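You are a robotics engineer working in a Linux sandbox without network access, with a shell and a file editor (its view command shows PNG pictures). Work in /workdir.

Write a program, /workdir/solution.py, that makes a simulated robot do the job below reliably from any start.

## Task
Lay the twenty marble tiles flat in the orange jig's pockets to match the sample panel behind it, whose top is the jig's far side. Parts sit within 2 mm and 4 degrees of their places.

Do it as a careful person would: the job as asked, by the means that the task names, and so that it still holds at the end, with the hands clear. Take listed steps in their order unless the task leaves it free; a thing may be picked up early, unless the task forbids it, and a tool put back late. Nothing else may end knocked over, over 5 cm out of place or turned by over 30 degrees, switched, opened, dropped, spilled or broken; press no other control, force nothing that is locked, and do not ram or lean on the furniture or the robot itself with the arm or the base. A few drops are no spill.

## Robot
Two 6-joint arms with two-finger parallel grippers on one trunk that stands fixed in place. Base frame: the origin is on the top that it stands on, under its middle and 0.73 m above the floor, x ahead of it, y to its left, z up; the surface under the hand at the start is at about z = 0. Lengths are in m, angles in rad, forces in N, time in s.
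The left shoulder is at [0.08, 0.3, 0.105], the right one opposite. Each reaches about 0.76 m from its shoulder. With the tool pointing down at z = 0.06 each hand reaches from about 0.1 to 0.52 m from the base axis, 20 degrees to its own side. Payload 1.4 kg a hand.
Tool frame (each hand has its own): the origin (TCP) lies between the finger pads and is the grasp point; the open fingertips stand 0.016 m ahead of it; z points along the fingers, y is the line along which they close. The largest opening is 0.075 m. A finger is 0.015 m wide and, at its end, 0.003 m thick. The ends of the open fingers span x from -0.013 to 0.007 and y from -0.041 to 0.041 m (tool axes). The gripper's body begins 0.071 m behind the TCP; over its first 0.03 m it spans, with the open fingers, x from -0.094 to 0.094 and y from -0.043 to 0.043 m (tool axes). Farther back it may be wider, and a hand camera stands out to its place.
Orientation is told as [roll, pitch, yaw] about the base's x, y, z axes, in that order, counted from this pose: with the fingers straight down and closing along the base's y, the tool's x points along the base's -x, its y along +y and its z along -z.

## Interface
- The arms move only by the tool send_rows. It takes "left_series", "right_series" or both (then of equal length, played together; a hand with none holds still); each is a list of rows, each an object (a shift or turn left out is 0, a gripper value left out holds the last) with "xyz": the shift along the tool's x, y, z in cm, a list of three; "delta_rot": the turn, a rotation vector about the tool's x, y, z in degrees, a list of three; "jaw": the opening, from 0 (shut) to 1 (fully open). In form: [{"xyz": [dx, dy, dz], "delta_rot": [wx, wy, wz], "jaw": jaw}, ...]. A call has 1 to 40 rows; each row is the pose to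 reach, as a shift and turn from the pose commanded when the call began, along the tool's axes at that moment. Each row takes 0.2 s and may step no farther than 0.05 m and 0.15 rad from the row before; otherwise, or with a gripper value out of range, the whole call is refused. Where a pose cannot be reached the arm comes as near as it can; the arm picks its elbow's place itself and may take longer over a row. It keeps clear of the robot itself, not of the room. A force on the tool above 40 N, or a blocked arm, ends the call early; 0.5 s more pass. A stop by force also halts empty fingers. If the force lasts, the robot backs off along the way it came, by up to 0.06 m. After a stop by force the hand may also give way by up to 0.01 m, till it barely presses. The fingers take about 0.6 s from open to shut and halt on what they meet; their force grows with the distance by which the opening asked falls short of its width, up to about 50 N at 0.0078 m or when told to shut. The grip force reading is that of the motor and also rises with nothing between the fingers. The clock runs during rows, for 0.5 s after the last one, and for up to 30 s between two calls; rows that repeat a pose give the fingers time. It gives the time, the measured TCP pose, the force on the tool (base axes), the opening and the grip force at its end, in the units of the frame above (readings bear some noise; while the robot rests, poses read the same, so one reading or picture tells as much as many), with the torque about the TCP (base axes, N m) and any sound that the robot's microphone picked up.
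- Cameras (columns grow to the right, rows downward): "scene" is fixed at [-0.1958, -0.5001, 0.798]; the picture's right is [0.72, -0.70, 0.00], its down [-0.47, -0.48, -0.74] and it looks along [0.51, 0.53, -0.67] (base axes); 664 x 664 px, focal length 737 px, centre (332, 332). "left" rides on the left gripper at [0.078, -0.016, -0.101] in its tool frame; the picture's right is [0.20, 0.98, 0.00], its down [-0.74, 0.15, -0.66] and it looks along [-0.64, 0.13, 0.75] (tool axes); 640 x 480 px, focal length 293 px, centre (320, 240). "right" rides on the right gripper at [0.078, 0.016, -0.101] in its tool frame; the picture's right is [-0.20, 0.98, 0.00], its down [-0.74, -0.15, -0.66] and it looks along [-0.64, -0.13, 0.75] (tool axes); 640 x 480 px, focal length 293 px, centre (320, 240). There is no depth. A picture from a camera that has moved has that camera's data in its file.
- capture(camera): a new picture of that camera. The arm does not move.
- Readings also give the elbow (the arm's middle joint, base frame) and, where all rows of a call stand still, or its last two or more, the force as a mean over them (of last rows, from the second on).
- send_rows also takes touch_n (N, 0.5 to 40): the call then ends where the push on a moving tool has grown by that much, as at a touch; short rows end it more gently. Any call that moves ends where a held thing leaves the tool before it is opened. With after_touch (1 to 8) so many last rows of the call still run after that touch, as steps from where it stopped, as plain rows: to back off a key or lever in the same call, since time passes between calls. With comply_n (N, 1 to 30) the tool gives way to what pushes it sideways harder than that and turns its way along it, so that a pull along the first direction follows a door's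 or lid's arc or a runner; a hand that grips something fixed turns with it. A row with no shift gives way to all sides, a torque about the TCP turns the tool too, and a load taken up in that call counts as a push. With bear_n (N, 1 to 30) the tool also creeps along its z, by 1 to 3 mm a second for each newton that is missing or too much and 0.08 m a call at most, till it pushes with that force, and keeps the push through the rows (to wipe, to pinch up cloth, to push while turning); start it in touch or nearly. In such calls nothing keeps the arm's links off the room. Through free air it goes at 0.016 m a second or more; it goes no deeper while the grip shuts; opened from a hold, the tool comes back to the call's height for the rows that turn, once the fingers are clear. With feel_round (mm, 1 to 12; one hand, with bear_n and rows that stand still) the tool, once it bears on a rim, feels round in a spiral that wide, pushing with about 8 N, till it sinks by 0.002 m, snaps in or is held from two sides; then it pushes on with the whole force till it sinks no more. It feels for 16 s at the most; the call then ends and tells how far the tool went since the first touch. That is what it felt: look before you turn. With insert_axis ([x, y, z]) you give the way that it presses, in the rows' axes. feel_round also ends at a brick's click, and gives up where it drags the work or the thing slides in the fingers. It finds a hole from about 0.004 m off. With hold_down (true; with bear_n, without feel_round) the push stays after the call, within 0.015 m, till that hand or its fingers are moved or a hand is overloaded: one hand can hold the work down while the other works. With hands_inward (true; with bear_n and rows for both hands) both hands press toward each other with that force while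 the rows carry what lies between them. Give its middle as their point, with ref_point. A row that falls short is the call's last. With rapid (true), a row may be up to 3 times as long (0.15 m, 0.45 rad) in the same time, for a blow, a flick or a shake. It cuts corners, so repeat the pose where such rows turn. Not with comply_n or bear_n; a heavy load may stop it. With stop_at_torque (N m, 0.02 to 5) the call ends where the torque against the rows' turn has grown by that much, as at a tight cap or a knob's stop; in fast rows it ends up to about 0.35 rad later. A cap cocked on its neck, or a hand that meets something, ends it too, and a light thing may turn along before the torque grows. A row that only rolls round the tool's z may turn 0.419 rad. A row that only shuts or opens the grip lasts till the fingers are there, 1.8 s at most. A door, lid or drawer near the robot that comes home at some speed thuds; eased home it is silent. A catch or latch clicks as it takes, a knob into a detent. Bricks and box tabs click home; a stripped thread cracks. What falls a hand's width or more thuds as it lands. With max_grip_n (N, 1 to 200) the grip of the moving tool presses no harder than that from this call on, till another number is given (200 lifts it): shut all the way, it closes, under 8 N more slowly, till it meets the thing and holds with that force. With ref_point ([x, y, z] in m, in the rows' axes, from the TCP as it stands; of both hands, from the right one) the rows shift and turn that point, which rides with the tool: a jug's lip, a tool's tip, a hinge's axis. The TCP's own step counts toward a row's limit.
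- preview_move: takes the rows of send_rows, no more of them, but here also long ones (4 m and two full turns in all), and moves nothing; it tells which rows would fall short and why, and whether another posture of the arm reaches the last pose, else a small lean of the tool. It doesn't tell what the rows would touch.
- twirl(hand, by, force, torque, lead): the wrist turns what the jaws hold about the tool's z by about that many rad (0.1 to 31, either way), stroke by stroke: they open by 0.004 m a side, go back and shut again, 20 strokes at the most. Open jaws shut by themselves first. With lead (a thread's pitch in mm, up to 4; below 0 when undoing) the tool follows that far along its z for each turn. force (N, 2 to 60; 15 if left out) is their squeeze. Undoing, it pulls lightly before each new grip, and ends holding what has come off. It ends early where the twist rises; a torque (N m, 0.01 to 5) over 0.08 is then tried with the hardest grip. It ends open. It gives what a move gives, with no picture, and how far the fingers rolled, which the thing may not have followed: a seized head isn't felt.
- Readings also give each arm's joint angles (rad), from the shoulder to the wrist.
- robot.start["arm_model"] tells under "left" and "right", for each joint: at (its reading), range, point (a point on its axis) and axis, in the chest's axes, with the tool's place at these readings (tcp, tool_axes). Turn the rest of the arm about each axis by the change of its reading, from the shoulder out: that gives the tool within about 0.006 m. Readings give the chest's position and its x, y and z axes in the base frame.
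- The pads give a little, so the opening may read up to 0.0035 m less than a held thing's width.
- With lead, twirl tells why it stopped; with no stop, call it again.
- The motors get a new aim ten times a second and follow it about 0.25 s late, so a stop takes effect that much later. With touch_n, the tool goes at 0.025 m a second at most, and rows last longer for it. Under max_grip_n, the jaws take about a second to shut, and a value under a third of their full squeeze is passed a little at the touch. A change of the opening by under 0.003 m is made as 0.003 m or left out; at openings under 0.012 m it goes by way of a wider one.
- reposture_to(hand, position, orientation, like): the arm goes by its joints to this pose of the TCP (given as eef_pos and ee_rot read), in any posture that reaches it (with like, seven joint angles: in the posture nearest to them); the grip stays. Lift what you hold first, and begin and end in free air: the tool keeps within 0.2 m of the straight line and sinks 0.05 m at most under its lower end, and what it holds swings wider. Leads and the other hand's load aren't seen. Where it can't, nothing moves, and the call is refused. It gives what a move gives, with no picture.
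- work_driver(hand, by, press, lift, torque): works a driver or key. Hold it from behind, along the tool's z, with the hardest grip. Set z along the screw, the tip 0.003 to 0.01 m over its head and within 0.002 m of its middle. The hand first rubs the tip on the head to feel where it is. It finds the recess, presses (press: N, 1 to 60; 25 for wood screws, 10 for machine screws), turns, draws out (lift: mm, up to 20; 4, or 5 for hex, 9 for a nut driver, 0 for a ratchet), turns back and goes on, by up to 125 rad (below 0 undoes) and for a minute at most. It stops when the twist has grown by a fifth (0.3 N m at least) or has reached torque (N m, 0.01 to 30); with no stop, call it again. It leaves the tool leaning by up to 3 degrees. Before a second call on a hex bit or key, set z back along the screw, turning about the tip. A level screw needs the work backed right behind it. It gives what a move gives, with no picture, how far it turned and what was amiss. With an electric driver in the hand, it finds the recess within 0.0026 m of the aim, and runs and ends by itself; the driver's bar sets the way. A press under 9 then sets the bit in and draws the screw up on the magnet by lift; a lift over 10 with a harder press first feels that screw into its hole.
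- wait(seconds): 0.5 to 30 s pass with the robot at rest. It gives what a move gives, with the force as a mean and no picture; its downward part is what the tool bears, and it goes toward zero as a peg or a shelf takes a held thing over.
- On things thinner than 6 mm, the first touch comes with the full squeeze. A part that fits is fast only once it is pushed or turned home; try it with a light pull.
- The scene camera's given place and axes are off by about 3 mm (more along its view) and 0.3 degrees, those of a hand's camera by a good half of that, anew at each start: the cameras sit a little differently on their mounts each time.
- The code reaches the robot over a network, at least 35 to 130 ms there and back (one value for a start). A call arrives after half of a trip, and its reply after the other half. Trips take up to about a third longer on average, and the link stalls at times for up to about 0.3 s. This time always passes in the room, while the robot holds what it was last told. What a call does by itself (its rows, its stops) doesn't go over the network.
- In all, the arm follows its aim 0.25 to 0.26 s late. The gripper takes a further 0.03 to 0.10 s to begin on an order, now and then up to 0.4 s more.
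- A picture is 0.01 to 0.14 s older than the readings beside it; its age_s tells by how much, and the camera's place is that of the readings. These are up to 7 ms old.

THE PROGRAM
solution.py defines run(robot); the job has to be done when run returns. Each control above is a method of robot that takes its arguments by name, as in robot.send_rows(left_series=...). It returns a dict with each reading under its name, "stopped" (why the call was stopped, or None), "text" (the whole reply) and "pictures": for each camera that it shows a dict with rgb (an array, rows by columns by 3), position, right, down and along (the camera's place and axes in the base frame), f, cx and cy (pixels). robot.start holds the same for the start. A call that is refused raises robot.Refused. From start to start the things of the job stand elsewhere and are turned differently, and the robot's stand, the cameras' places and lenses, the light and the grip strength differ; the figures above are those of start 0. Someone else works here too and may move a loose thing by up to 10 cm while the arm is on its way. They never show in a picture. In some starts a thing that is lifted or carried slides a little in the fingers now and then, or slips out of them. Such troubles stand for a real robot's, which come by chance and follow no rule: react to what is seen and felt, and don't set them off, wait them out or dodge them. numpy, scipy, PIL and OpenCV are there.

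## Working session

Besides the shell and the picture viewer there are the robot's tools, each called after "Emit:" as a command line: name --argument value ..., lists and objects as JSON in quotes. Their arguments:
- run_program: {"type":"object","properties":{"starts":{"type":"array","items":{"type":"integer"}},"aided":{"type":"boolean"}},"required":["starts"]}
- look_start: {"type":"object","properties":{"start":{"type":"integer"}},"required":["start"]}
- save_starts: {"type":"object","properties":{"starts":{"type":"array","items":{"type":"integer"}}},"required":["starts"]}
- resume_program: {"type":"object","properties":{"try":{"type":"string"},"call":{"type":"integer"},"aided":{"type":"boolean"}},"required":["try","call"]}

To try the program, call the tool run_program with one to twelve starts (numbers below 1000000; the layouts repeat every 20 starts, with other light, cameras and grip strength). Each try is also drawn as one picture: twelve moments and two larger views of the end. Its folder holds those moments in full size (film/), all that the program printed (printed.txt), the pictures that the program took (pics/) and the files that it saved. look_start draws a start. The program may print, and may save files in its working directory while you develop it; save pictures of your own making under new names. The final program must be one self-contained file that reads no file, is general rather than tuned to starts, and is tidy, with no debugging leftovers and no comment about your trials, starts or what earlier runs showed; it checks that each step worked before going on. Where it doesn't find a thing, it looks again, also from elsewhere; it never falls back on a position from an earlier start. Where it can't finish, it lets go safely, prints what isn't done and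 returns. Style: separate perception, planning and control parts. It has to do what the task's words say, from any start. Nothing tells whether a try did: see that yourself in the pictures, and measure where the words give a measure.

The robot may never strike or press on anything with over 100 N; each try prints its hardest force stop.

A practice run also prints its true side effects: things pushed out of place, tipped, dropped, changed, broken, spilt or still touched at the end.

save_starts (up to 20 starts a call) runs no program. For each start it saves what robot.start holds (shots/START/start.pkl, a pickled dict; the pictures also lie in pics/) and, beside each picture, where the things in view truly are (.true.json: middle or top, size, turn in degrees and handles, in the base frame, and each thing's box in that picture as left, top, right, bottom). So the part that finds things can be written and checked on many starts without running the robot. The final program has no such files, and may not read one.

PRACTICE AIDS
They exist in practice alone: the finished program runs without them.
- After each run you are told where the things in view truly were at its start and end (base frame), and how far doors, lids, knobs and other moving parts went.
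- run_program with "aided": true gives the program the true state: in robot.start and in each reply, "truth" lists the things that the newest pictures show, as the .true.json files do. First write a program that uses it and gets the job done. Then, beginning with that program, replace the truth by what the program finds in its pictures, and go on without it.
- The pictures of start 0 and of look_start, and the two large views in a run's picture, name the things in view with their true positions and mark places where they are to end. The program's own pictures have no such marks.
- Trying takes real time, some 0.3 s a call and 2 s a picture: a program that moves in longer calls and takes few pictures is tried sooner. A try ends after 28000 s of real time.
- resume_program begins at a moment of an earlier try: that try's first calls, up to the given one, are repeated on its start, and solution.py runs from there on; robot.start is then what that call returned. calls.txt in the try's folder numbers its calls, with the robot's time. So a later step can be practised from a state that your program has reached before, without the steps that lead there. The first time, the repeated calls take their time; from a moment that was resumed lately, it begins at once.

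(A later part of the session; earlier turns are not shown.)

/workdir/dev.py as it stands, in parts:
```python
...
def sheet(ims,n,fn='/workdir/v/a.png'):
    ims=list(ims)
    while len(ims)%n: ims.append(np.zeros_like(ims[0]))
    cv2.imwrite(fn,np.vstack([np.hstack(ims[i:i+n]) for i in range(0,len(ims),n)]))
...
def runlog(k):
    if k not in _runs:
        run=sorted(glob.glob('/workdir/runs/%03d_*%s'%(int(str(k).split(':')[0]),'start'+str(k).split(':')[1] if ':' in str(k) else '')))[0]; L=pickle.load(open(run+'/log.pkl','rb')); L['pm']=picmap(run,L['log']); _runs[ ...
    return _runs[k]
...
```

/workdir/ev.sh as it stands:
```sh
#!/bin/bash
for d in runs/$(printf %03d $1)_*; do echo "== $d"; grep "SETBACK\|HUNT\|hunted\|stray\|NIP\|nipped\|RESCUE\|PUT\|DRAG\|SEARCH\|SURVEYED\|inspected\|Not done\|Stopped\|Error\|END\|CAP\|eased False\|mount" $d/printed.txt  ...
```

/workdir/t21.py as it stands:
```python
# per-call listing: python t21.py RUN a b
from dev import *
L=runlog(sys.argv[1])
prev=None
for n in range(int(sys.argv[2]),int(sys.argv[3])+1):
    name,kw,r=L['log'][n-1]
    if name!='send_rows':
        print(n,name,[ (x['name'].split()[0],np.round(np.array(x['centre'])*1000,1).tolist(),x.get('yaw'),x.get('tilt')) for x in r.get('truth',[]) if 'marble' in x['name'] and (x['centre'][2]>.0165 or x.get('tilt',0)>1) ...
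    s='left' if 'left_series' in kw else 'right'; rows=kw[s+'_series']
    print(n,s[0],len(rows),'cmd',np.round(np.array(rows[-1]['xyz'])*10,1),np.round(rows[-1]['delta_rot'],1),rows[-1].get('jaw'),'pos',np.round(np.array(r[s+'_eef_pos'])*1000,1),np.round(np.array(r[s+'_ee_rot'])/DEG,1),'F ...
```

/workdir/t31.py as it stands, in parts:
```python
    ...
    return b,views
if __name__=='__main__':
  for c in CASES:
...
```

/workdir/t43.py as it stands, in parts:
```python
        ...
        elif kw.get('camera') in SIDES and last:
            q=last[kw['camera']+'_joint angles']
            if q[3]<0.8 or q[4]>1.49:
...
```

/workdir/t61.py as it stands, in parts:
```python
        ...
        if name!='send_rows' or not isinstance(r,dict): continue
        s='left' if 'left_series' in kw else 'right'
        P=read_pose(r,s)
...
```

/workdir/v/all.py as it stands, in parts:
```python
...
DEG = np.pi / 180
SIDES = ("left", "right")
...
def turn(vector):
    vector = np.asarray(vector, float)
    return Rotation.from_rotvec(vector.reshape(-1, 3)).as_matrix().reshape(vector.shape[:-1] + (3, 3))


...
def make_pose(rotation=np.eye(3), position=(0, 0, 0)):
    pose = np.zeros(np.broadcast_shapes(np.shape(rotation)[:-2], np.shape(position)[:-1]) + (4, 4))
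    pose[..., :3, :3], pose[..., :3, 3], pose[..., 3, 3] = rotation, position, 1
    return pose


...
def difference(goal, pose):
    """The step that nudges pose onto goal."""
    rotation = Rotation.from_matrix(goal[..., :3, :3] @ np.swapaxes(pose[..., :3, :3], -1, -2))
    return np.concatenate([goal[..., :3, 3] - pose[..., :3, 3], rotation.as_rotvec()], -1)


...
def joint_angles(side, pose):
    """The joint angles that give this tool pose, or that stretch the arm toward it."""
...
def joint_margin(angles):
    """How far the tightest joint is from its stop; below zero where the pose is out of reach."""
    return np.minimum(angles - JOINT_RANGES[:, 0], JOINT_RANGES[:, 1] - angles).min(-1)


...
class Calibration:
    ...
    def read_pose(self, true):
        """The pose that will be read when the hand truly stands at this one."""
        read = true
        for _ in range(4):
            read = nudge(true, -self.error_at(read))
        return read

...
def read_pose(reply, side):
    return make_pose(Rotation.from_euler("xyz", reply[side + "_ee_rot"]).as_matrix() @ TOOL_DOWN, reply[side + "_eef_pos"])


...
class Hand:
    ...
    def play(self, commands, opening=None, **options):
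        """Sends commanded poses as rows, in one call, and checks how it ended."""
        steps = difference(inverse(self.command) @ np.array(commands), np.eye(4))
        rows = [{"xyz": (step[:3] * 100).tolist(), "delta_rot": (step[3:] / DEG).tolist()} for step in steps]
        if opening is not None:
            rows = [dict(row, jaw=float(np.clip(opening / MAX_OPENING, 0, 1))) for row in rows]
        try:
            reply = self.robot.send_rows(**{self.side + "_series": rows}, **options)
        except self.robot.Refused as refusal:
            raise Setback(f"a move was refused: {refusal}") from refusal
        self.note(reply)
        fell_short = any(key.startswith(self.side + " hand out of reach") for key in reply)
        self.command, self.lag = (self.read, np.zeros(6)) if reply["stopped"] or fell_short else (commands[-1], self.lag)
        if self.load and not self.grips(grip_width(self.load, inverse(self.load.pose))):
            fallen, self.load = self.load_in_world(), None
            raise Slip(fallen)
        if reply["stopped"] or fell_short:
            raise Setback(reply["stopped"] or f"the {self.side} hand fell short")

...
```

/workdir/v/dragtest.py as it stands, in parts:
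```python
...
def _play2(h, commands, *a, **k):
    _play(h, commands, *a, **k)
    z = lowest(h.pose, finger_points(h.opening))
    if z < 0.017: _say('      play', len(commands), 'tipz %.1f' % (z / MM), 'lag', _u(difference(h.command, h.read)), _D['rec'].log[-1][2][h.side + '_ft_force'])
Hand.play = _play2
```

```bash
cd /workdir; ./ev.sh 23 | grep -v -E "mount|eased False" | cut -c1-150
```

```text
== runs/023_start44
[12 31s] SURVEYED [0.33 0.15] -0.06 wwwwrggggyggggywwwwr 20
[41 95s] SETBACK a green tile isn't where it was
[376 605s] SETBACK a white tile isn't where it was
[440 708s] NIP [] green [57, 27, 15] [0.362, 0.072, 0.015] yaw 0 tilt 0 -4.1 [-0.8, 0.5, 2.4, -9.8, -0.3, -1.2]
[454 732s]   nipped 0.1 [False] [-0.4, 0.4, 0.0, 0.0, 0.0, 0.0]
[457 746s] SETBACK the right camera's picture doesn't match the jig
[486 786s] NIP [False] green [57, 27, 15] [0.362, 0.072, 0.015] yaw 0 tilt 0 -3.5 [-1.1, -0.8, 2.6, 0.0, 4.9, 0.0]
[498 812s]   nipped 2.2 [False, True] [-0.4, 0.8, 0.0, 0.0, 0.0, 0.0]
[606 979s] SETBACK the left hand is held off its place
[606 979s] DRAG right white [57, 27, 15] [0.144, 0.262, 0.008] yaw 88 tilt 0 [-0.   -0.06  0.  ] tilt 35 tip [ 6. 25.]
[609 992s] SETBACK the right hand fell short
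[609 992s] DRAG left white [57, 27, 15] [0.144, 0.262, 0.008] yaw 88 tilt 0 [-0.   -0.06  0.  ] tilt 25 tip [ 7. 24.]
[618 1019s] SETBACK a white tile isn't where it was to slide
[653 1086s]   inspected 6 5 7 7 8 6 5 13 7 7 10 6 6 6 6 6 11 7 12 7
[654 1095s] END cpu 152
== runs/023_start47
[12 26s] SURVEYED [0.3 0.1] -0.03 wwwwrggggyggggywwwwr 18
[126 212s] NIP [] white [57, 27, 15] [0.355, 0.172, 0.016] yaw 0 tilt 0 -4.8 [1.9, -0.0, 2.6, -0.0, -4.9, -0.0]
[137 225s]   nipped 3.8 [True] [-0.4, 0.4, 0.0, 0.0, 0.0, 0.0]
[291 505s] NIP [] green [57, 27, 15] [0.22, 0.158, 0.016] yaw 90 tilt 0 -2.9 [-1.7, 1.7, 5.0, 0.0, 0.0, 0.0]
[302 517s]   nipped -3.2 [False] [-1.7, 1.7, 5.0, 0.0, 0.0, 0.0]
[302 517s] NIP [False] green [57, 27, 15] [0.22, 0.158, 0.016] yaw 90 tilt 0 -3.2 [-1.7, 1.7, 5.0, 0.0, 0.0, 0.0]
[316 533s]   nipped 1.7 [False, True] [0.0, 0.0, 0.0, 0.0, 0.0, 0.0]
[431 704s] SETBACK the fingers didn't get hold of a white tile
[455 735s] SETBACK a white tile slipped out of the fingers
[456 737s] HUNT white [57, 27, 15] [0.219, 0.069, 0.024] yaw 90 tilt 1 0.075
[461 747s]    stray 2 ('white [57, 27, 15] [0.221, 0.068, 0.016] yaw 90 tilt 4', np.float64(0.35)) cpu 14.1
[461 747s]   hunted True
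[525 857s] SETBACK the right hand fell short
[528 873s] SETBACK the left hand fell short
[531 878s] SETBACK the left hand fell short
[547 908s] PUT yellow [27, 27, 15] [0.136, 0.136, 0.008] yaw -140 tilt 0
[581 964s] PUT white [57, 27, 15] [0.355, 0.258, 0.008] yaw -160 tilt 0
[596 988s] SETBACK a white tile slipped out of the fingers
[597 990s] HUNT white [57, 27, 15] [0.318, 0.191, 0.046] yaw -109 tilt 0 0.075
[600 997s]   hunted True
[619 1032s] PUT white [57, 27, 15] [0.335, 0.257, 0.008] yaw 0 tilt 0
[647 1081s]   inspected 9 6 5 11 6 5 7 7 7 6 5 4 6 9 6 11 5 4 5 6
[648 1087s] END cpu 174
== runs/023_start56
[12 32s] SURVEYED [0.34 0.05] -0.01 wwwwrggggyggggywwwwr 18
[77 158s] NIP [] green [57, 27, 15] [0.401, 0.033, 0.016] yaw 0 tilt 0 -4.5 [2.8, -0.0, 2.6, -0.0, -5.4, 0.0]
[89 171s]   nipped 1.7 [True] [-0.8, 0.0, 0.0, 0.0, 0.0, 0.0]
[145 276s] SETBACK a green tile slipped out of the fingers
[146 279s] HUNT green [57, 27, 15] [0.341, 0.235, 0.045] yaw 82 tilt 0 0.075
[148 287s]   hunted True
[196 366s] SETBACK the fingers didn't get hold of a white tile
[343 577s] SETBACK a white tile slipped out of the fingers
[344 579s] HUNT white [57, 27, 15] [0.317, -0.137, 0.038] yaw 75 tilt 0 0.075
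[346 582s]   hunted True
[428 696s] SETBACK the fingers didn't get hold of a white tile
[437 709s] SETBACK a green tile slipped out of the fingers
[438 711s] HUNT green [57, 27, 15] [0.371, -0.138, 0.038] yaw 91 tilt 0 0.075
[440 718s]   hunted True
[607 958s] NIP [] white [57, 27, 15] [0.371, 0.063, 0.016] yaw 0 tilt 0 -4.5 [1.9, 0.4, 2.6, 0.1, -4.9, 1.2]
[619 980s]   nipped 4.6 [True] [-0.4, 0.4, 0.0, 0.0, 0.0, 0.0]
[633 1009s] PUT green [57, 27, 15] [0.18, 0.107, 0.008] yaw 140 tilt 0
[679 1084s] PUT yellow [27, 27, 15] [0.381, -0.112, 0.008] yaw 0 tilt 0
[715 1148s]   inspected 9 7 6 6 4 7 5 8 6 6 5 7 6 6 6 6 12 8 7 5
[716 1156s] END cpu 167
== runs/023_start66
[12 32s] SURVEYED [0.35 0.05] -0.29 wwwwrggggyggggywwwwr 14
[390 616s] SETBACK the left hand fell short
[392 620s] SETBACK there is no room to take a green tile this way
[452 716s] PUT red [27, 27, 15] [0.396, 0.208, 0.008] yaw 0 tilt 0
[504 798s] PUT yellow [27, 27, 15] [0.394, -0.112, 0.008] yaw -160 tilt 0
[557 891s]   inspected 8 8 6 7 3 6 9 5 7 6 6 8 5 4 6 8 10 8 10 6
[558 898s] END cpu 134
== runs/023_start76
[24 56s] SURVEYED [0.34 0.05] 0.0 wwwwrggggyggggywwwwr 0
[24 56s] SEARCH []
[385 582s] NIP [] green [57, 27, 15] [0.368, -0.026, 0.016] yaw 0 tilt 0 -2.9 [-0.4, -0.3, 2.4, -10.6, 0.0, 0.0]
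[395 593s]   nipped 1.3 [False] [0.0, 0.0, 0.0, 0.0, 0.0, 0.0]
[511 762s] SETBACK there is no room to take a yellow tile this way
[526 784s] SETBACK the right camera's picture doesn't match the jig
[532 800s] PUT yellow [27, 27, 15] [0.378, -0.111, 0.007] yaw -20 tilt 0
[559 833s] DRAG left green [57, 27, 15] [0.143, 0.316, 0.008] yaw 115 tilt 0 [-0.06  0.    0.  ] tilt 45 tip [33. 11.]
[568 856s] SETBACK a green tile isn't where it was to slide
[570 861s] SETBACK there is no room to take a green tile this way
[586 893s] PUT green [57, 27, 15] [0.358, -0.131, 0.008] yaw -80 tilt 0
[609 940s] SEARCH []
[651 1030s]   inspected 5 5 7 5 3 8 7 9 7 8 6 6 9 5 5 9 9 6 6 6
[652 1036s] END cpu 149
== runs/023_start96
[12 31s] SURVEYED [0.34 0.05] 0.11 wwwwrggggyggggywwwwr 16
[100 187s] SETBACK a white tile slipped out of the fingers
[101 189s] HUNT white [57, 27, 15] [0.401, 0.124, 0.023] yaw -1 tilt 3 0.075
[105 203s]    stray 2 ('white [57, 27, 15] [0.402, 0.123, 0.016] yaw -1 tilt 1', np.float64(0.38)) cpu 9.6
[105 203s]   hunted True
[142 274s] SETBACK a green tile slipped out of the fingers
[143 276s] HUNT green [57, 27, 15] [0.348, 0.167, 0.044] yaw 19 tilt 0 0.075
[145 279s]   hunted True
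[147 284s] SETBACK a green tile isn't where it was
[359 617s] SETBACK a white tile isn't where it was
[480 787s] SETBACK the left hand fell short
[481 793s] SETBACK the left hand fell short
[494 813s] SETBACK the left hand is held off its place
[507 832s] SETBACK the left hand is held off its place
[520 853s] SETBACK the left hand is held off its place
[533 872s] SETBACK the left hand is held off its place
[546 893s] SETBACK the left hand is held off its place
[559 914s] SETBACK the left hand is held off its place
[572 940s] SETBACK the left hand is held off its place
[585 962s] SETBACK the left hand is held off its place
[598 984s] SETBACK the left hand is held off its place
[611 1005s] SETBACK the left hand is held off its place
[624 1030s] SETBACK the left hand is held off its place
[637 1057s] SETBACK the left hand is held off its place
[650 1083s] SETBACK the left hand is held off its place
[663 1105s] SETBACK the left hand is held off its place
[676 1127s] SETBACK the left hand is held off its place
[689 1152s] SETBACK the left hand is held off its place
[697 1171s] SETBACK a green tile slipped out of the fingers
[698 1174s] HUNT green [57, 27, 15] [0.173, 0.111, 0.023] yaw 100 tilt 4 0.075
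[700 1181s]   hunted True
[752 1287s] PUT green [57, 27, 15] [0.261, 0.207, 0.008] yaw 180 tilt 0
[799 1370s] PUT yellow [27, 27, 15] [0.382, -0.112, 0.008] yaw 0 tilt 0
[851 1464s]   inspected 9 8 6 10 5 5 8 8 9 5 4 6 5 6 3 9 6 8 7 6
[852 1472s] END cpu 268
```

```bash
cd /workdir; awk '/^\[(47[0-9]|4[89][0-9]|50[0-9]|6[7-9][0-9]|70[0-9]) /' runs/023_start96/printed.txt | grep -v doubt | cut -c1-170; python t21.py 23:96 480 496; python t21.py 23:96 677 698;  python t21.py 23:44 593 607; awk '/^\[(59[0-9]|60[0-6]) /' runs/023_start44/printed.txt | grep -v doubt | cut -c1-170; head -30 runs/023_start76/printed.txt | cut -c1-170
```

```text
[471 776s] LAY 6
[473 779s]    look inn [-1.0, 1.0, -0.2, -0.1, -0.2, 0.0] jig 644/0.99 meas 0 loose 2 held 0.86/0.57 [1.3, 0.2, 3.4, 0.1, -8.8, 0.3] SLID
[480 787s] SETBACK the left hand fell short
[481 793s] SETBACK the left hand fell short
[484 801s]    look inn [0.0, 1.3, -0.6, -0.0, -0.2, -0.0] jig 247/0.94 meas 0 loose 2 held 0.94/0.67 [0.7, 0.3, -2.1, 1.8, -1.6, -0.4]
[494 813s] SETBACK the left hand is held off its place
[497 822s]    look inn [0.2, 0.9, -0.5, 0.1, -0.1, -0.0] jig 281/0.96 meas 0 loose 2 held 0.94/0.63 [0.9, -0.4, -2.4, 0.5, -2.8, 0.0]
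[507 832s] SETBACK the left hand is held off its place
[676 1127s] SETBACK the left hand is held off its place
[679 1139s]    look inn [0.0, -0.6, -0.2, 0.0, 0.2, -0.1] jig 562/0.98 meas 0 loose 2 held 0.89/0.71 [-0.8, -0.6, -2.3, -3.2, 1.3, 0.0]
[689 1152s] SETBACK the left hand is held off its place
[692 1164s]    look inn [0.8, -0.4, 1.1, 0.2, 0.2, -0.1] jig 220/0.96 meas 1 loose 2 held 0.93/0.66 [0.6, -0.4, -2.0, 0.3, -2.4, -0.1]
[697 1171s] SETBACK a green tile slipped out of the fingers
[698 1174s] HUNT green [57, 27, 15] [0.173, 0.111, 0.023] yaw 100 tilt 4 0.075
[700 1181s]    look inn [0.1, 0.6, 0.0, 0.1, 0.1, 0.1] jig 137/0.99 meas 2 loose 3 
[700 1181s]   hunted True
[700 1181s] PICK right green [57, 27, 15] [0.175, 0.113, 0.008] yaw 99 tilt 0 w 27 tilt 5 rim True pocket 6
[703 1197s]    look inn [-0.4, -0.2, 0.4, 0.0, 0.0, 0.1] jig 318/0.98 meas 2 loose 3 
[706 1201s]    look inn [0.1, 0.0, 0.3, -0.2, 0.1, 0.0] jig 261/0.97 meas 1 loose 3 
480 l 1 cmd [-0.  -0.8 -1.3] [-0. -0. -0.] None pos [418.3 -17.3  54.2] [-4.2 -3.9 -1.4] F [-0.2, 0.1, -1.9] w 0.0565 16.9 
481 l 2 cmd [ -0.7  -0.4 -10.6] [-0. -0. -0.] None pos [417.4 -17.8  59. ] [-4.4 -4.2 -1.5] F [2.6, -1.5, -0.9] w 0.0565 17.1 
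482 l 1 cmd [-0.5 -0.2 -6.1] [-0. -0. -0.] None pos [417.8 -17.9  65.2] [-4.8 -4.8 -1.4] F [0.8, -0.1, -0.9] w 0.0565 16.5 
483 l 10 cmd [ 137.8 -109.9   -5.7] [ -2.6   3.  -50. ] None pos [ 259.6 -107.3   75.7] [ 3.5  2.3 48.2] F [0.9, -0.3, -0.5] w 0.0565 16.2 
484 capture []
485 l 9 cmd [ -0.8 -15.8  36.1] [ 4.3  1.  -0.4] None pos [ 267.9 -117.4   40.9] [-1.   3.4 48.8] F [2.6, -2.9, -0.5] w 0.0565 16.6 
486 l 2 cmd [ 0.6 -5.   2.4] [0.2 0.2 0.1] None pos [ 270.6 -121.7   41.5] [-1.6  3.7 48.8] F [-0.2, 1.1, 0.0] w 0.0565 16.2 
487 l 2 cmd [-0.1  0.3  2.2] [-0.   0.   0.1] None pos [ 270.5 -121.    38.8] [-1.3  3.5 48.7] F [-0.6, 0.5, -0.1] w 0.0565 16.3 
488 l 2 cmd [-0.   0.   0.3] [0. 0. 0.] None pos [ 271.  -120.2   37. ] [-1.3  3.4 48.6] F [-0.1, 1.6, -1.2] w 0.0565 16.8 
489 l 2 cmd [ 0.  -0.1 -1. ] [ 0. -0. -0.] None pos [ 270.2 -121.5   38.3] [-1.5  3.4 48.4] F [1.7, -3.4, -0.3] w 0.0565 16.6 
490 l 1 cmd [-0.  -0.  -0.1] [ 0.  -0.  -0.2] None pos [ 271.1 -121.    37.8] [-1.4  3.4 48.6] F [-1.6, 0.5, -0.5] w 0.0565 16.6 
491 l 1 cmd [ 0.  -0.  -0.4] [ 0. -0. -0.] None pos [ 271.3 -120.9   37.9] [-1.4  3.4 48.6] F [-0.4, 0.8, -0.4] w 0.0565 16.6 
492 l 1 cmd [ 0.  -0.  -0.3] [ 0. -0. -0.] None pos [ 271.1 -120.5   38. ] [-1.3  3.4 48.6] F [0.9, 0.5, -0.6] w 0.0565 17.0 
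493 l 2 cmd [ 0.  -0.  -0.3] [ 0. -0. -0.] None pos [ 271.2 -121.6   39.3] [-1.6  3.6 48.9] F [2.2, -2.7, -0.2] w 0.0565 16.7 
494 l 1 cmd [-0.   0.1  0.6] [-0.   0.   0.2] None pos [ 271.6 -121.6   38.2] [-1.5  3.6 49. ] F [-0.8, 0.0, -0.8] w 0.0565 16.2 
495 l 7 cmd [  3.3   2.2 -34. ] [-1.3  0.4 -0.2] None pos [ 268.6 -119.2   72.6] [-0.4  3.9 49.1] F [-0.6, 1.2, -0.6] w 0.0565 16.1 
496 l 9 cmd [11.6 12.1  2.4] [ 1.1 -0.7 40.6] None pos [ 252.7 -120.5   73. ] [-3.5  2.   8.5] F [-1.1, 2.0, -2.0] w 0.0565 16.6 
677 l 7 cmd [  4.    2.  -33.8] [-1.1  0.8 -0.3] None pos [ 163.5 -118.7   67.7] [-1.1  4.5 28.7] F [-0.7, 0.0, -1.1] w 0.0565 16.2 
678 l 25 cmd [-113.8  186.5  -21.4] [ -1.5  -1.7 140.2] None pos [173.1  98.5  78.7] [  -0.5   -4.1 -111.4] F [0.0, -0.6, -0.3] w 0.0565 16.2 
679 capture []
680 l 9 cmd [ 3.3 -4.2 39.1] [-0.1  0.8 -0. ] None pos [170.2 101.3  41.4] [  -0.3   -3.7 -111.4] F [0.1, -0.3, 0.1] w 0.0565 16.7 
681 l 2 cmd [0.2 0.6 0.1] [ 0.   0.1 -0.2] None pos [170.7 101.8  41.4] [  -0.2   -3.4 -111.5] F [0.5, 0.7, -0.4] w 0.0565 15.6 
682 l 2 cmd [-0. -0.  0.] [-0.  -0.1 -0.2] None pos [170.2 101.   41.3] [  -0.4   -3.7 -111.1] F [-0.2, -0.8, -0.6] w 0.0565 16.7 
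683 l 2 cmd [-0. -0.  0.] [0.  0.  0.1] None pos [169.7 101.7  41.2] [  -0.4   -3.2 -111.1] F [0.4, 0.8, -0.3] w 0.0565 16.9 
684 l 2 cmd [-0. -0.  0.] [-0.  -0.   0.1] None pos [170.9 100.5  40.8] [  -0.3   -3.6 -111.1] F [-0.6, 0.2, -0.4] w 0.0565 16.7 
685 l 2 cmd [-0. -0.  0.] [0.  0.  0.1] None pos [171.3 101.3  40.6] [  -0.6   -3.6 -111.2] F [-0.5, 1.4, -0.7] w 0.0565 16.3 
686 l 2 cmd [-0. -0.  0.] [-0. -0. -0.] None pos [171.5 101.   40.5] [  -0.3   -3.6 -111.2] F [0.0, -0.8, 0.4] w 0.0565 16.8 
687 l 2 cmd [-0. -0.  0.] [ 0.  0. -0.] None pos [170.7 100.6  39.4] [  -0.3   -3.7 -111.2] F [-0.8, -0.4, 0.3] w 0.0565 16.8 
688 l 2 cmd [-0. -0.  0.] [ 0.   0.1 -0. ] None pos [170.3 100.6  39.2] [  -0.4   -3.6 -111.1] F [-0.6, 1.6, -0.5] w 0.0565 17.1 
689 l 2 cmd [-0. -0.  0.] [-0.  -0.1  0.1] None pos [170.  100.2  40.6] [  -0.5   -3.6 -111. ] F [-0.5, -0.7, -0.1] w 0.0565 16.4 
690 l 6 cmd [ -3.5  -4.2 -34.3] [ 1.5 -0.5 -0.3] None pos [165.6 103.4  71.6] [  -2.    -3.4 -111. ] F [0.3, 0.1, -1.4] w 0.0565 16.5 
691 l 21 cmd [ 1.3  7.8 -1.1] [  -0.7   -1.9 -119.6] None pos [173.3 101.   74.7] [-3.4  1.9  8.5] F [0.7, -1.0, 0.6] w 0.0565 16.7 
692 capture []
693 l 9 cmd [ 2.6  3.7 33.9] [ 0.1 -1.1  0. ] None pos [169.6 101.4  43. ] [-3.5  1.2  8.8] F [0.2, -0.8, -0.8] w 0.0565 16.6 
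694 l 2 cmd [-0.7  0.3  0. ] [-0. -0. -0.] None pos [170.1 102.1  40.9] [-3.6  1.1  8.9] F [1.1, -0.3, -0.2] w 0.0565 16.6 
695 l 2 cmd [-0. -0. -0.] [0.  0.  0.1] None pos [170.2 102.6  41.3] [-3.5  1.   8.9] F [1.0, 0.3, -0.3] w 0.0565 16.7 
696 l 2 cmd [-0. -0. -0.] [0.  0.  0.1] None pos [170.6 102.5  41.1] [-3.6  1.   8.8] F [-0.4, 0.4, 0.7] w 0.0565 17.0 
697 l 2 cmd [-0. -0. -0.] [0. 0. 0.] None pos [169.5 101.4  41.3] [-3.7  1.   8.5] F [1.4, -0.6, 1.3] w 0.0477 0.1 stopped in row 2 (left hand): the held thing left the tool; the commanded pose is now the measured one
698 l 11 cmd [  0.   -3.1 -64.8] [-0.  -0.  -0.2] None pos [171.  102.4 105.2] [-3.7  1.   8.8] F [-0.7, 0.2, -0.3] w 0.0 0.0 
593 capture []
594 l 13 cmd [199.9 129.3 -70.5] [-6.3 62.2 -8.2] 0.9466666666666668 pos [160.3 267.   43.7] [ 3.3 34.8 12.1] F [-1.7, -0.8, -0.9] w 0.0708 0.1 
595 capture []
596 l 5 cmd [-9.8 -0.2 12.1] [ 0.1  0.4 -0.2] None pos [159.4 268.2  31.1] [ 3.  35.3 12.1] F [0.4, 1.0, 3.6] w 0.0708 0.1 
597 l 6 cmd [-12.4  -1.6  16.8] [-0.2  0.  -0. ] None pos [159.  267.6  29.7] [ 1.9 36.7 11.6] F [1.5, 4.2, 18.6] w 0.0706 0.0 
598 l 5 cmd [-9.1 -0.9 11.3] [-0.7 -0.9 -0.4] None pos [157.4 266.7  26.7] [ 1.5 37.1 11.4] F [2.6, 6.8, 26.8] w 0.0704 0.1 
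599 l 5 cmd [-3.4  0.   1.3] [-0.9 -1.2 -0.5] None pos [157.5 265.5  27. ] [ 2.2 37.  12.1] F [3.3, 5.8, 28.4] w 0.0704 0.0 
600 l 5 cmd [-1.8  1.  -1.1] [-0.7 -1.2 -0.1] None pos [157.9 265.2  27.2] [ 3.2 36.2 12.7] F [1.6, 6.3, 28.4] w 0.0704 0.0 
601 l 5 cmd [-1.9  1.7 -1. ] [ 0.  -0.3  0.1] None pos [158.1 266.9  26.3] [ 2.5 36.  11.9] F [0.1, 2.3, 27.0] w 0.0708 0.1 
602 l 5 cmd [-1.3  0.  -0.8] [-0.1 -0.   0.1] None pos [158.8 266.9  26.5] [ 2.4 36.  11.7] F [0.3, 5.1, 26.9] w 0.0706 0.0 
603 l 5 cmd [-0.9  0.3 -0.5] [ 0.  0. -0.] None pos [158.9 267.1  27.4] [ 2.7 36.5 11.7] F [0.4, 4.1, 27.0] w 0.0706 0.0 
604 l 5 cmd [-0.8  0.1 -0.5] [ 0.1  0.  -0.1] None pos [158.8 267.4  27.9] [ 2.7 36.8 11.6] F [0.1, 4.5, 27.2] w 0.0706 0.0 
605 l 5 cmd [-0.8 -0.1 -0.5] [ 0.1  0.  -0.2] None pos [159.6 267.4  28.3] [ 2.6 36.9 11.6] F [0.6, 3.4, 25.9] w 0.0706 0.1 
606 l 5 cmd [-0.4 -0.  -0.2] [ 0.1  0.  -0.1] None pos [158.7 267.8  29.3] [ 2.7 37.6 11.6] F [0.7, 3.4, 26.2] w 0.0708 0.1 
607 l 2 cmd [ 17.8   2.8 -27.9] [0.3 2.2 0.7] None pos [161.3 269.3  33.8] [ 3.4 37.3 12.1] F [-1.8, -1.6, 2.9] w 0.071 0.5 
[593 956s]    look inn [0.2, -0.1, 0.4, -0.0, 0.0, 0.0] jig 923/0.98 meas 0 loose 1 
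[593 956s]   laid 19 seating 3.1 [0.4, -0.0, 0.0, 0.0, 0.0, -1.2]
[593 956s] PICK left white [57, 27, 15] [0.142, 0.263, 0.008] yaw 88 tilt 0 w 57 tilt 40 rim False pocket 3
[595 960s]    look inn [-0.1, 0.0, -1.9, -0.0, -0.0, -0.0] jig 0/0.00 meas 1 loose 1 
[606 979s] SETBACK the left hand is held off its place
[606 979s] DRAG right white [57, 27, 15] [0.144, 0.262, 0.008] yaw 88 tilt 0 [-0.   -0.06  0.  ] tilt 35 tip [ 6. 25.]
[0 0s]    mount left 0.72 [2.7, 0.4, -1.6, 0.0, -0.0, -0.0]
[0 0s]    mount right 0.82 [1.1, 1.2, -1.7, 0.0, -0.0, -0.0]
[14 31s]    mount right 0.82 [1.1, 1.2, -1.7, 0.0, -0.0, -0.0]
[14 31s]    align inn [23.0, -13.6, -0.3, -3.8, -0.5, 0.9] 263 1.0
[16 40s]    align inn [3.2, 1.1, 0.8, -0.5, 0.4, 0.0] 376 1.0
[19 49s]    mount left 0.78 [2.8, 0.4, -1.5, 0.1, -0.1, -0.0]
[19 49s]    align inn [29.0, -18.0, -9.4, 3.2, 2.8, 1.2] 306 1.0
[21 51s]    align inn [2.1, -1.0, 0.6, -0.0, 0.1, 0.0] 376 1.0
[21 51s] ANCHOR [0.37 0.03] [array([ 30.5, -21.6]), array([ 26.2, -13.4])]
[21 51s]    look inn [0.0, 0.0, 0.0, 0.0, -0.0, -0.0] jig 19/0.11 meas 0 loose 0 
[21 51s]    look inn [0.0, 0.0, 0.0, 0.0, -0.0, -0.0] jig 24/0.12 meas 0 loose 0 
[21 51s]    look inn [0.0, 0.0, 0.0, 0.0, -0.0, -0.0] jig 17/0.12 meas 0 loose 0 
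[21 51s]    look inn [0.0, 0.0, 0.0, 0.0, -0.0, -0.0] jig 24/0.12 meas 0 loose 0 
[24 56s] SURVEYED [0.34 0.05] 0.0 wwwwrggggyggggywwwwr 0
[24 56s] SEARCH []
[26 61s]    look inn [0.0, 0.0, 0.0, 0.0, -0.0, -0.0] jig 24/0.08 meas 0 loose 0 
[28 65s]    look inn [0.7, 1.1, 1.0, -0.5, 0.1, 0.1] jig 133/1.00 meas 6 loose 6 
[28 65s] PICK left green [57, 27, 15] [0.186, 0.161, 0.007] yaw 66 tilt 0 w 27 tilt 0 rim True pocket 13
[30 70s]    look inn [-0.1, 0.6, -0.7, 0.2, -0.4, -0.1] jig 137/1.00 meas 3 loose 7 
[32 72s]    look inn [-0.4, -0.3, 0.1, 0.0, -0.0, -0.1] jig 117/1.00 meas 2 loose 7 
[35 77s] LAY 13
[37 83s]    look inn [-1.1, -2.5, 0.9, 0.8, -0.1, -0.1] jig 193/0.98 meas 1 loose 7 held 0.90/0.58 [0.3, -0.4, -0.6, -1.0, 0.1, 0.2]
[41 86s]    look inn [0.5, 0.6, 0.5, -0.0, 0.0, 0.1] jig 194/0.96 meas 1 loose 7 held 0.95/0.46 [0.0, -0.2, -0.3, -0.3, 0.0, -0.1]
[44 88s]    look inn [0.2, -0.1, -0.5, 0.1, 0.0, 0.1] jig 205/0.99 meas 1 loose 7 held 0.88/0.55 [0.2, -0.0, 0.0, -0.2, -0.0, -0.1]
[46 90s]    look inn [0.1, -0.1, -0.1, -0.0, -0.0, -0.0] jig 204/0.99 meas 1 loose 7 held 0.93/0.50 [0.1, -0.2, -0.2, -0.4, -0.0, -0.2]
[46 90s]   ease from [1.0, 0.1, 7.0, -0.0, -0.2, -0.1]
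[47 94s]   eased True [-0.2, -0.7, -0.1, -0.4, -0.2, -0.1]
[51 98s]    look inn [-0.2, -0.0, 0.1, 0.0, 0.0, 0.0] jig 282/0.97 meas 0 loose 7 
[51 98s]      doubt 13:-0.1
[51 98s]   laid 1 seating -0.1 [-1.7, 1.7, 5.0, 0.0, 0.0, 0.0]
```

```bash
cd /workdir; cat > t62.py <<'E'
from dev import *
def replay(k,a,b):
    L=runlog(k); cmd={s:read_pose(L['start'],s) for s in SIDES}
    for n,(name,kw,r) in enumerate(L['log'],1):
        if name!='send_rows' or not isinstance(r,dict): continue
        s='left' if 'left_series' in kw else 'right'; x=kw[s+'_series'][-1]
        cmd[s]=cmd[s]@make_pose(turn(np.array(x['delta_rot'])*DEG),np.array(x['xyz'])/100); rd=read_pose(r,s)
        short=[r[key] for key in r if 'out of reach' in key]
        if a<=n<=b:
            d=difference(cmd[s],rd); print(n,s[0],'lag',(d[:3]*1000).round(1),(d[3:]/DEG).round(1),'q',np.array(r[s+'_joint angles']),'qc',joint_angles(s,cmd[s]),'F',r[s+'_ft_force'],r[s+'_torque'],short)
        if short or r['stopped']: cmd[s]=rd
if __name__=='__main__':
    for i in range(1,len(sys.argv),3): replay(sys.argv[i],int(sys.argv[i+1]),int(sys.argv[i+2]))
E
python t62.py 23:96 474 490 23:96 685 689 23:44 594 601; python - <<'E'
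import cv2,glob,numpy as np
from dev import *
L=runlog('23:44'); a=cv2.imread(L['pm'][595])
fs=sorted(glob.glob('/workdir/runs/023_start76/pics/*scene.png')); print(fs[:6])
ims=[cv2.resize(cv2.imread(f),(640,640)) for f in fs[:5]]+[cv2.copyMakeBorder(a,0,160,0,0,0)]
sheet(ims,3)
E
```

```text
474 l lag [-16.9  14.6  -0.5] [ 3.2  4.3 -0.1] q [0.67 1.04 0.   0.52 1.41 1.55 0.65] qc [-0.67  1.04  0.52  1.5  -0.02  0.64] F [-2.1, 1.6, -2.2] [-0.13, -0.13, 0.02] []
475 l lag [-20.4  17.1   7. ] [3.7 5.  0. ] q [0.67 1.03 0.   0.57 1.42 1.55 0.64] qc [-0.66  1.04  0.54  1.55 -0.03  0.64] F [1.2, -0.7, -0.8] [-0.18, -0.23, 0.05] []
476 l lag [-20.8  15.    6.8] [3.8 4.7 0. ] q [0.66 1.01 0.   0.61 1.42 1.55 0.64] qc [-0.66  1.02  0.57  1.56 -0.02  0.64] F [2.6, -2.7, -0.9] [-0.15, -0.17, 0.01] []
477 l lag [-19.4  13.9   8.4] [ 3.6  4.4 -0. ] q [0.66 1.   0.   0.61 1.43 1.55 0.64] qc [-0.67  1.02  0.56  1.56 -0.02  0.64] F [0.2, -0.3, -1.0] [-0.14, -0.19, 0.0] []
478 l lag [-20.9  15.    6.2] [ 4.   5.  -0.1] q [0.66 1.   0.   0.6  1.42 1.55 0.64] qc [-0.67  1.03  0.53  1.58 -0.02  0.64] F [2.9, -1.6, -1.3] [-0.18, -0.19, -0.04] []
479 l lag [-18.1  13.6   8.5] [ 3.5  4.3 -0. ] q [0.67 1.   0.   0.62 1.43 1.55 0.64] qc [-0.67  1.02  0.55  1.57 -0.02  0.64] F [-0.7, 1.9, -0.5] [-0.11, -0.22, -0.01] []
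480 l lag [-18.2  12.6   9.9] [ 3.5  4.3 -0.1] q [0.66 1.   0.   0.62 1.43 1.55 0.64] qc [-0.67  1.03  0.53  1.58 -0.02  0.64] F [-0.2, 0.1, -1.9] [-0.18, -0.21, -0.05] ['row 1 (row 1: joint 4 at its end (1 is at the shoulder); short by 0.004 m and 0.0 rad)']
481 l lag [0.9 0.9 5.9] [0.2 0.3 0.1] q [0.67 0.99 0.   0.62 1.43 1.55 0.64] qc [-0.66  1.02  0.53  1.49 -0.02  0.64] F [2.6, -1.5, -0.9] [-0.13, -0.2, 0.0] ['row 2 (row 2: joint 4 at its end (1 is at the shoulder); short by 0.006 m and 0.0 rad)']
482 l lag [-0.4  0.3 -0.1] [ 0.4  0.6 -0.1] q [0.67 0.97 0.   0.62 1.43 1.55 0.64] qc [-0.67  1.    0.57  1.47 -0.02  0.64] F [0.8, -0.1, -0.9] [-0.19, -0.17, 0.04] []
483 l lag [ 16.6 -15.8  -6.5] [-4.  -4.5  0.3] q [1.   0.74 0.   1.01 1.44 1.51 1.84] qc [-1.    0.73  1.06  1.3  -0.03  1.84] F [0.9, -0.3, -0.5] [0.01, 0.01, 0.02] []
485 l lag [ 20.9 -17.7  -7.1] [-3.7 -4.5  0. ] q [1.   0.71 0.   1.2  1.19 1.52 1.85] qc [-0.99  0.73  1.21  1.07 -0.02  1.84] F [2.6, -2.9, -0.5] [0.07, 0.01, 0.01] []
486 l lag [ 21.7 -17.4  -9.4] [-3.4 -4.3 -0.1] q [1.   0.72 0.   1.18 1.19 1.52 1.85] qc [-0.99  0.75  1.18  1.08 -0.03  1.84] F [-0.2, 1.1, 0.0] [-0.05, -0.01, -0.02] []
487 l lag [ 21.8 -18.1  -8.9] [-3.8 -4.3 -0.1] q [1.   0.73 0.   1.19 1.19 1.52 1.85] qc [-0.99  0.75  1.18  1.07 -0.03  1.84] F [-0.6, 0.5, -0.1] [0.02, 0.0, 0.01] []
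488 l lag [ 21.3 -18.8  -7.4] [-3.8 -4.2 -0. ] q [1.   0.73 0.   1.19 1.18 1.52 1.85] qc [-0.99  0.75  1.19  1.07 -0.03  1.84] F [-0.1, 1.6, -1.2] [0.01, -0.03, 0.02] []
489 l lag [ 22.1 -17.5  -7.7] [-3.7 -4.1  0.2] q [1.   0.73 0.   1.19 1.19 1.52 1.85] qc [-0.99  0.75  1.18  1.07 -0.03  1.84] F [1.7, -3.4, -0.3] [-0.03, 0.06, -0.03] []
490 l lag [ 21.2 -18.   -7.2] [-3.8 -4.2  0.2] q [1.   0.73 0.   1.19 1.19 1.52 1.85] qc [-0.99  0.75  1.18  1.07 -0.03  1.84] F [-1.6, 0.5, -0.5] [-0.02, -0.02, 0.02] []
685 l lag [ 21.5 -17.4 -29.8] [-3.1 -4.7  0.1] q [ 1.16 -0.03  0.    2.19  0.95  1.52 -0.78] qc [-1.14  0.04  2.25  0.73  0.   -0.8 ] F [-0.5, 1.4, -0.7] [0.03, -0.01, 0.03] []
686 l lag [ 21.3 -17.1 -29.7] [-3.  -4.4  0.1] q [ 1.16 -0.03  0.    2.19  0.94  1.52 -0.78] qc [-1.14  0.04  2.25  0.73  0.   -0.8 ] F [0.0, -0.8, 0.4] [0.0, 0.02, -0.01] []
687 l lag [ 22.1 -16.7 -28.6] [-2.9 -4.5  0.1] q [ 1.16 -0.03  0.    2.19  0.94  1.52 -0.78] qc [-1.14  0.04  2.25  0.73  0.   -0.8 ] F [-0.8, -0.4, 0.3] [0.01, 0.02, 0.02] []
688 l lag [ 22.5 -16.7 -28.4] [-3.  -4.5  0.1] q [ 1.17 -0.03  0.    2.19  0.94  1.52 -0.77] qc [-1.15  0.04  2.25  0.73  0.   -0.8 ] F [-0.6, 1.6, -0.5] [0.01, 0.01, 0.01] []
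689 l lag [ 22.8 -16.3 -29.8] [-3.1 -4.6 -0.1] q [ 1.17 -0.03  0.    2.19  0.95  1.52 -0.77] qc [-1.14  0.04  2.25  0.73  0.   -0.8 ] F [-0.5, -0.7, -0.1] [0.0, 0.01, -0.03] []
594 l lag [-2.1  1.1 -0.8] [-0.4  0.2  0.2] q [0.07 0.19 0.   2.25 1.3  1.47 0.23] qc [-0.06  0.18  2.26  1.3  -0.1   0.22] F [-1.7, -0.8, -0.9] [0.01, 0.01, -0.03] []
596 l lag [-0.2  0.5 -3.7] [-0.1  0.1  0.3] q [0.05 0.22 0.   2.28 1.25 1.47 0.22] qc [-0.05  0.23  2.28  1.23 -0.1   0.22] F [0.4, 1.0, 3.6] [-0.09, -0.28, 0.04] []
597 l lag [  0.6   0.4 -23.2] [ 1.3 -1.   0. ] q [0.05 0.25 0.   2.27 1.25 1.46 0.2 ] qc [-0.05  0.3   2.31  1.15 -0.1   0.22] F [1.5, 4.2, 18.6] [-0.4, -2.01, 0.5] []
598 l lag [  3.1   1.2 -34.7] [ 2.7 -2.1 -0.1] q [0.05 0.26 0.   2.28 1.24 1.45 0.2 ] qc [-0.06  0.33  2.33  1.08 -0.09  0.24] F [2.6, 6.8, 26.8] [-0.59, -2.94, 0.7] []
599 l lag [  4.9   3.  -38. ] [ 3.4 -3.1 -0.6] q [0.05 0.26 0.   2.28 1.24 1.45 0.21] qc [-0.08  0.33  2.33  1.06 -0.08  0.26] F [3.3, 5.8, 28.4] [-0.65, -3.17, 0.77] []
600 l lag [  6.4   4.7 -38.2] [ 3.3 -3.5 -0.9] q [0.06 0.24 0.   2.28 1.24 1.46 0.23] qc [-0.08  0.32  2.33  1.06 -0.06  0.27] F [1.6, 6.3, 28.4] [-0.69, -3.01, 0.7] []
601 l lag [  8.    5.1 -37.3] [ 3.8 -3.5 -0.7] q [0.05 0.24 0.   2.29 1.23 1.46 0.21] qc [-0.07  0.32  2.33  1.06 -0.06  0.26] F [0.1, 2.3, 27.0] [-0.63, -2.92, 0.4] []
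['/workdir/runs/023_start76/pics/000_scene.png', '/workdir/runs/023_start76/pics/004_scene.png', '/workdir/runs/023_start76/pics/007_scene.png', '/workdir/runs/023_start76/pics/014_scene.png', '/workdir/runs/023_start76/pics/033_scene.png', '/workdir/runs/023_start76/pics/663_scene.png']
```

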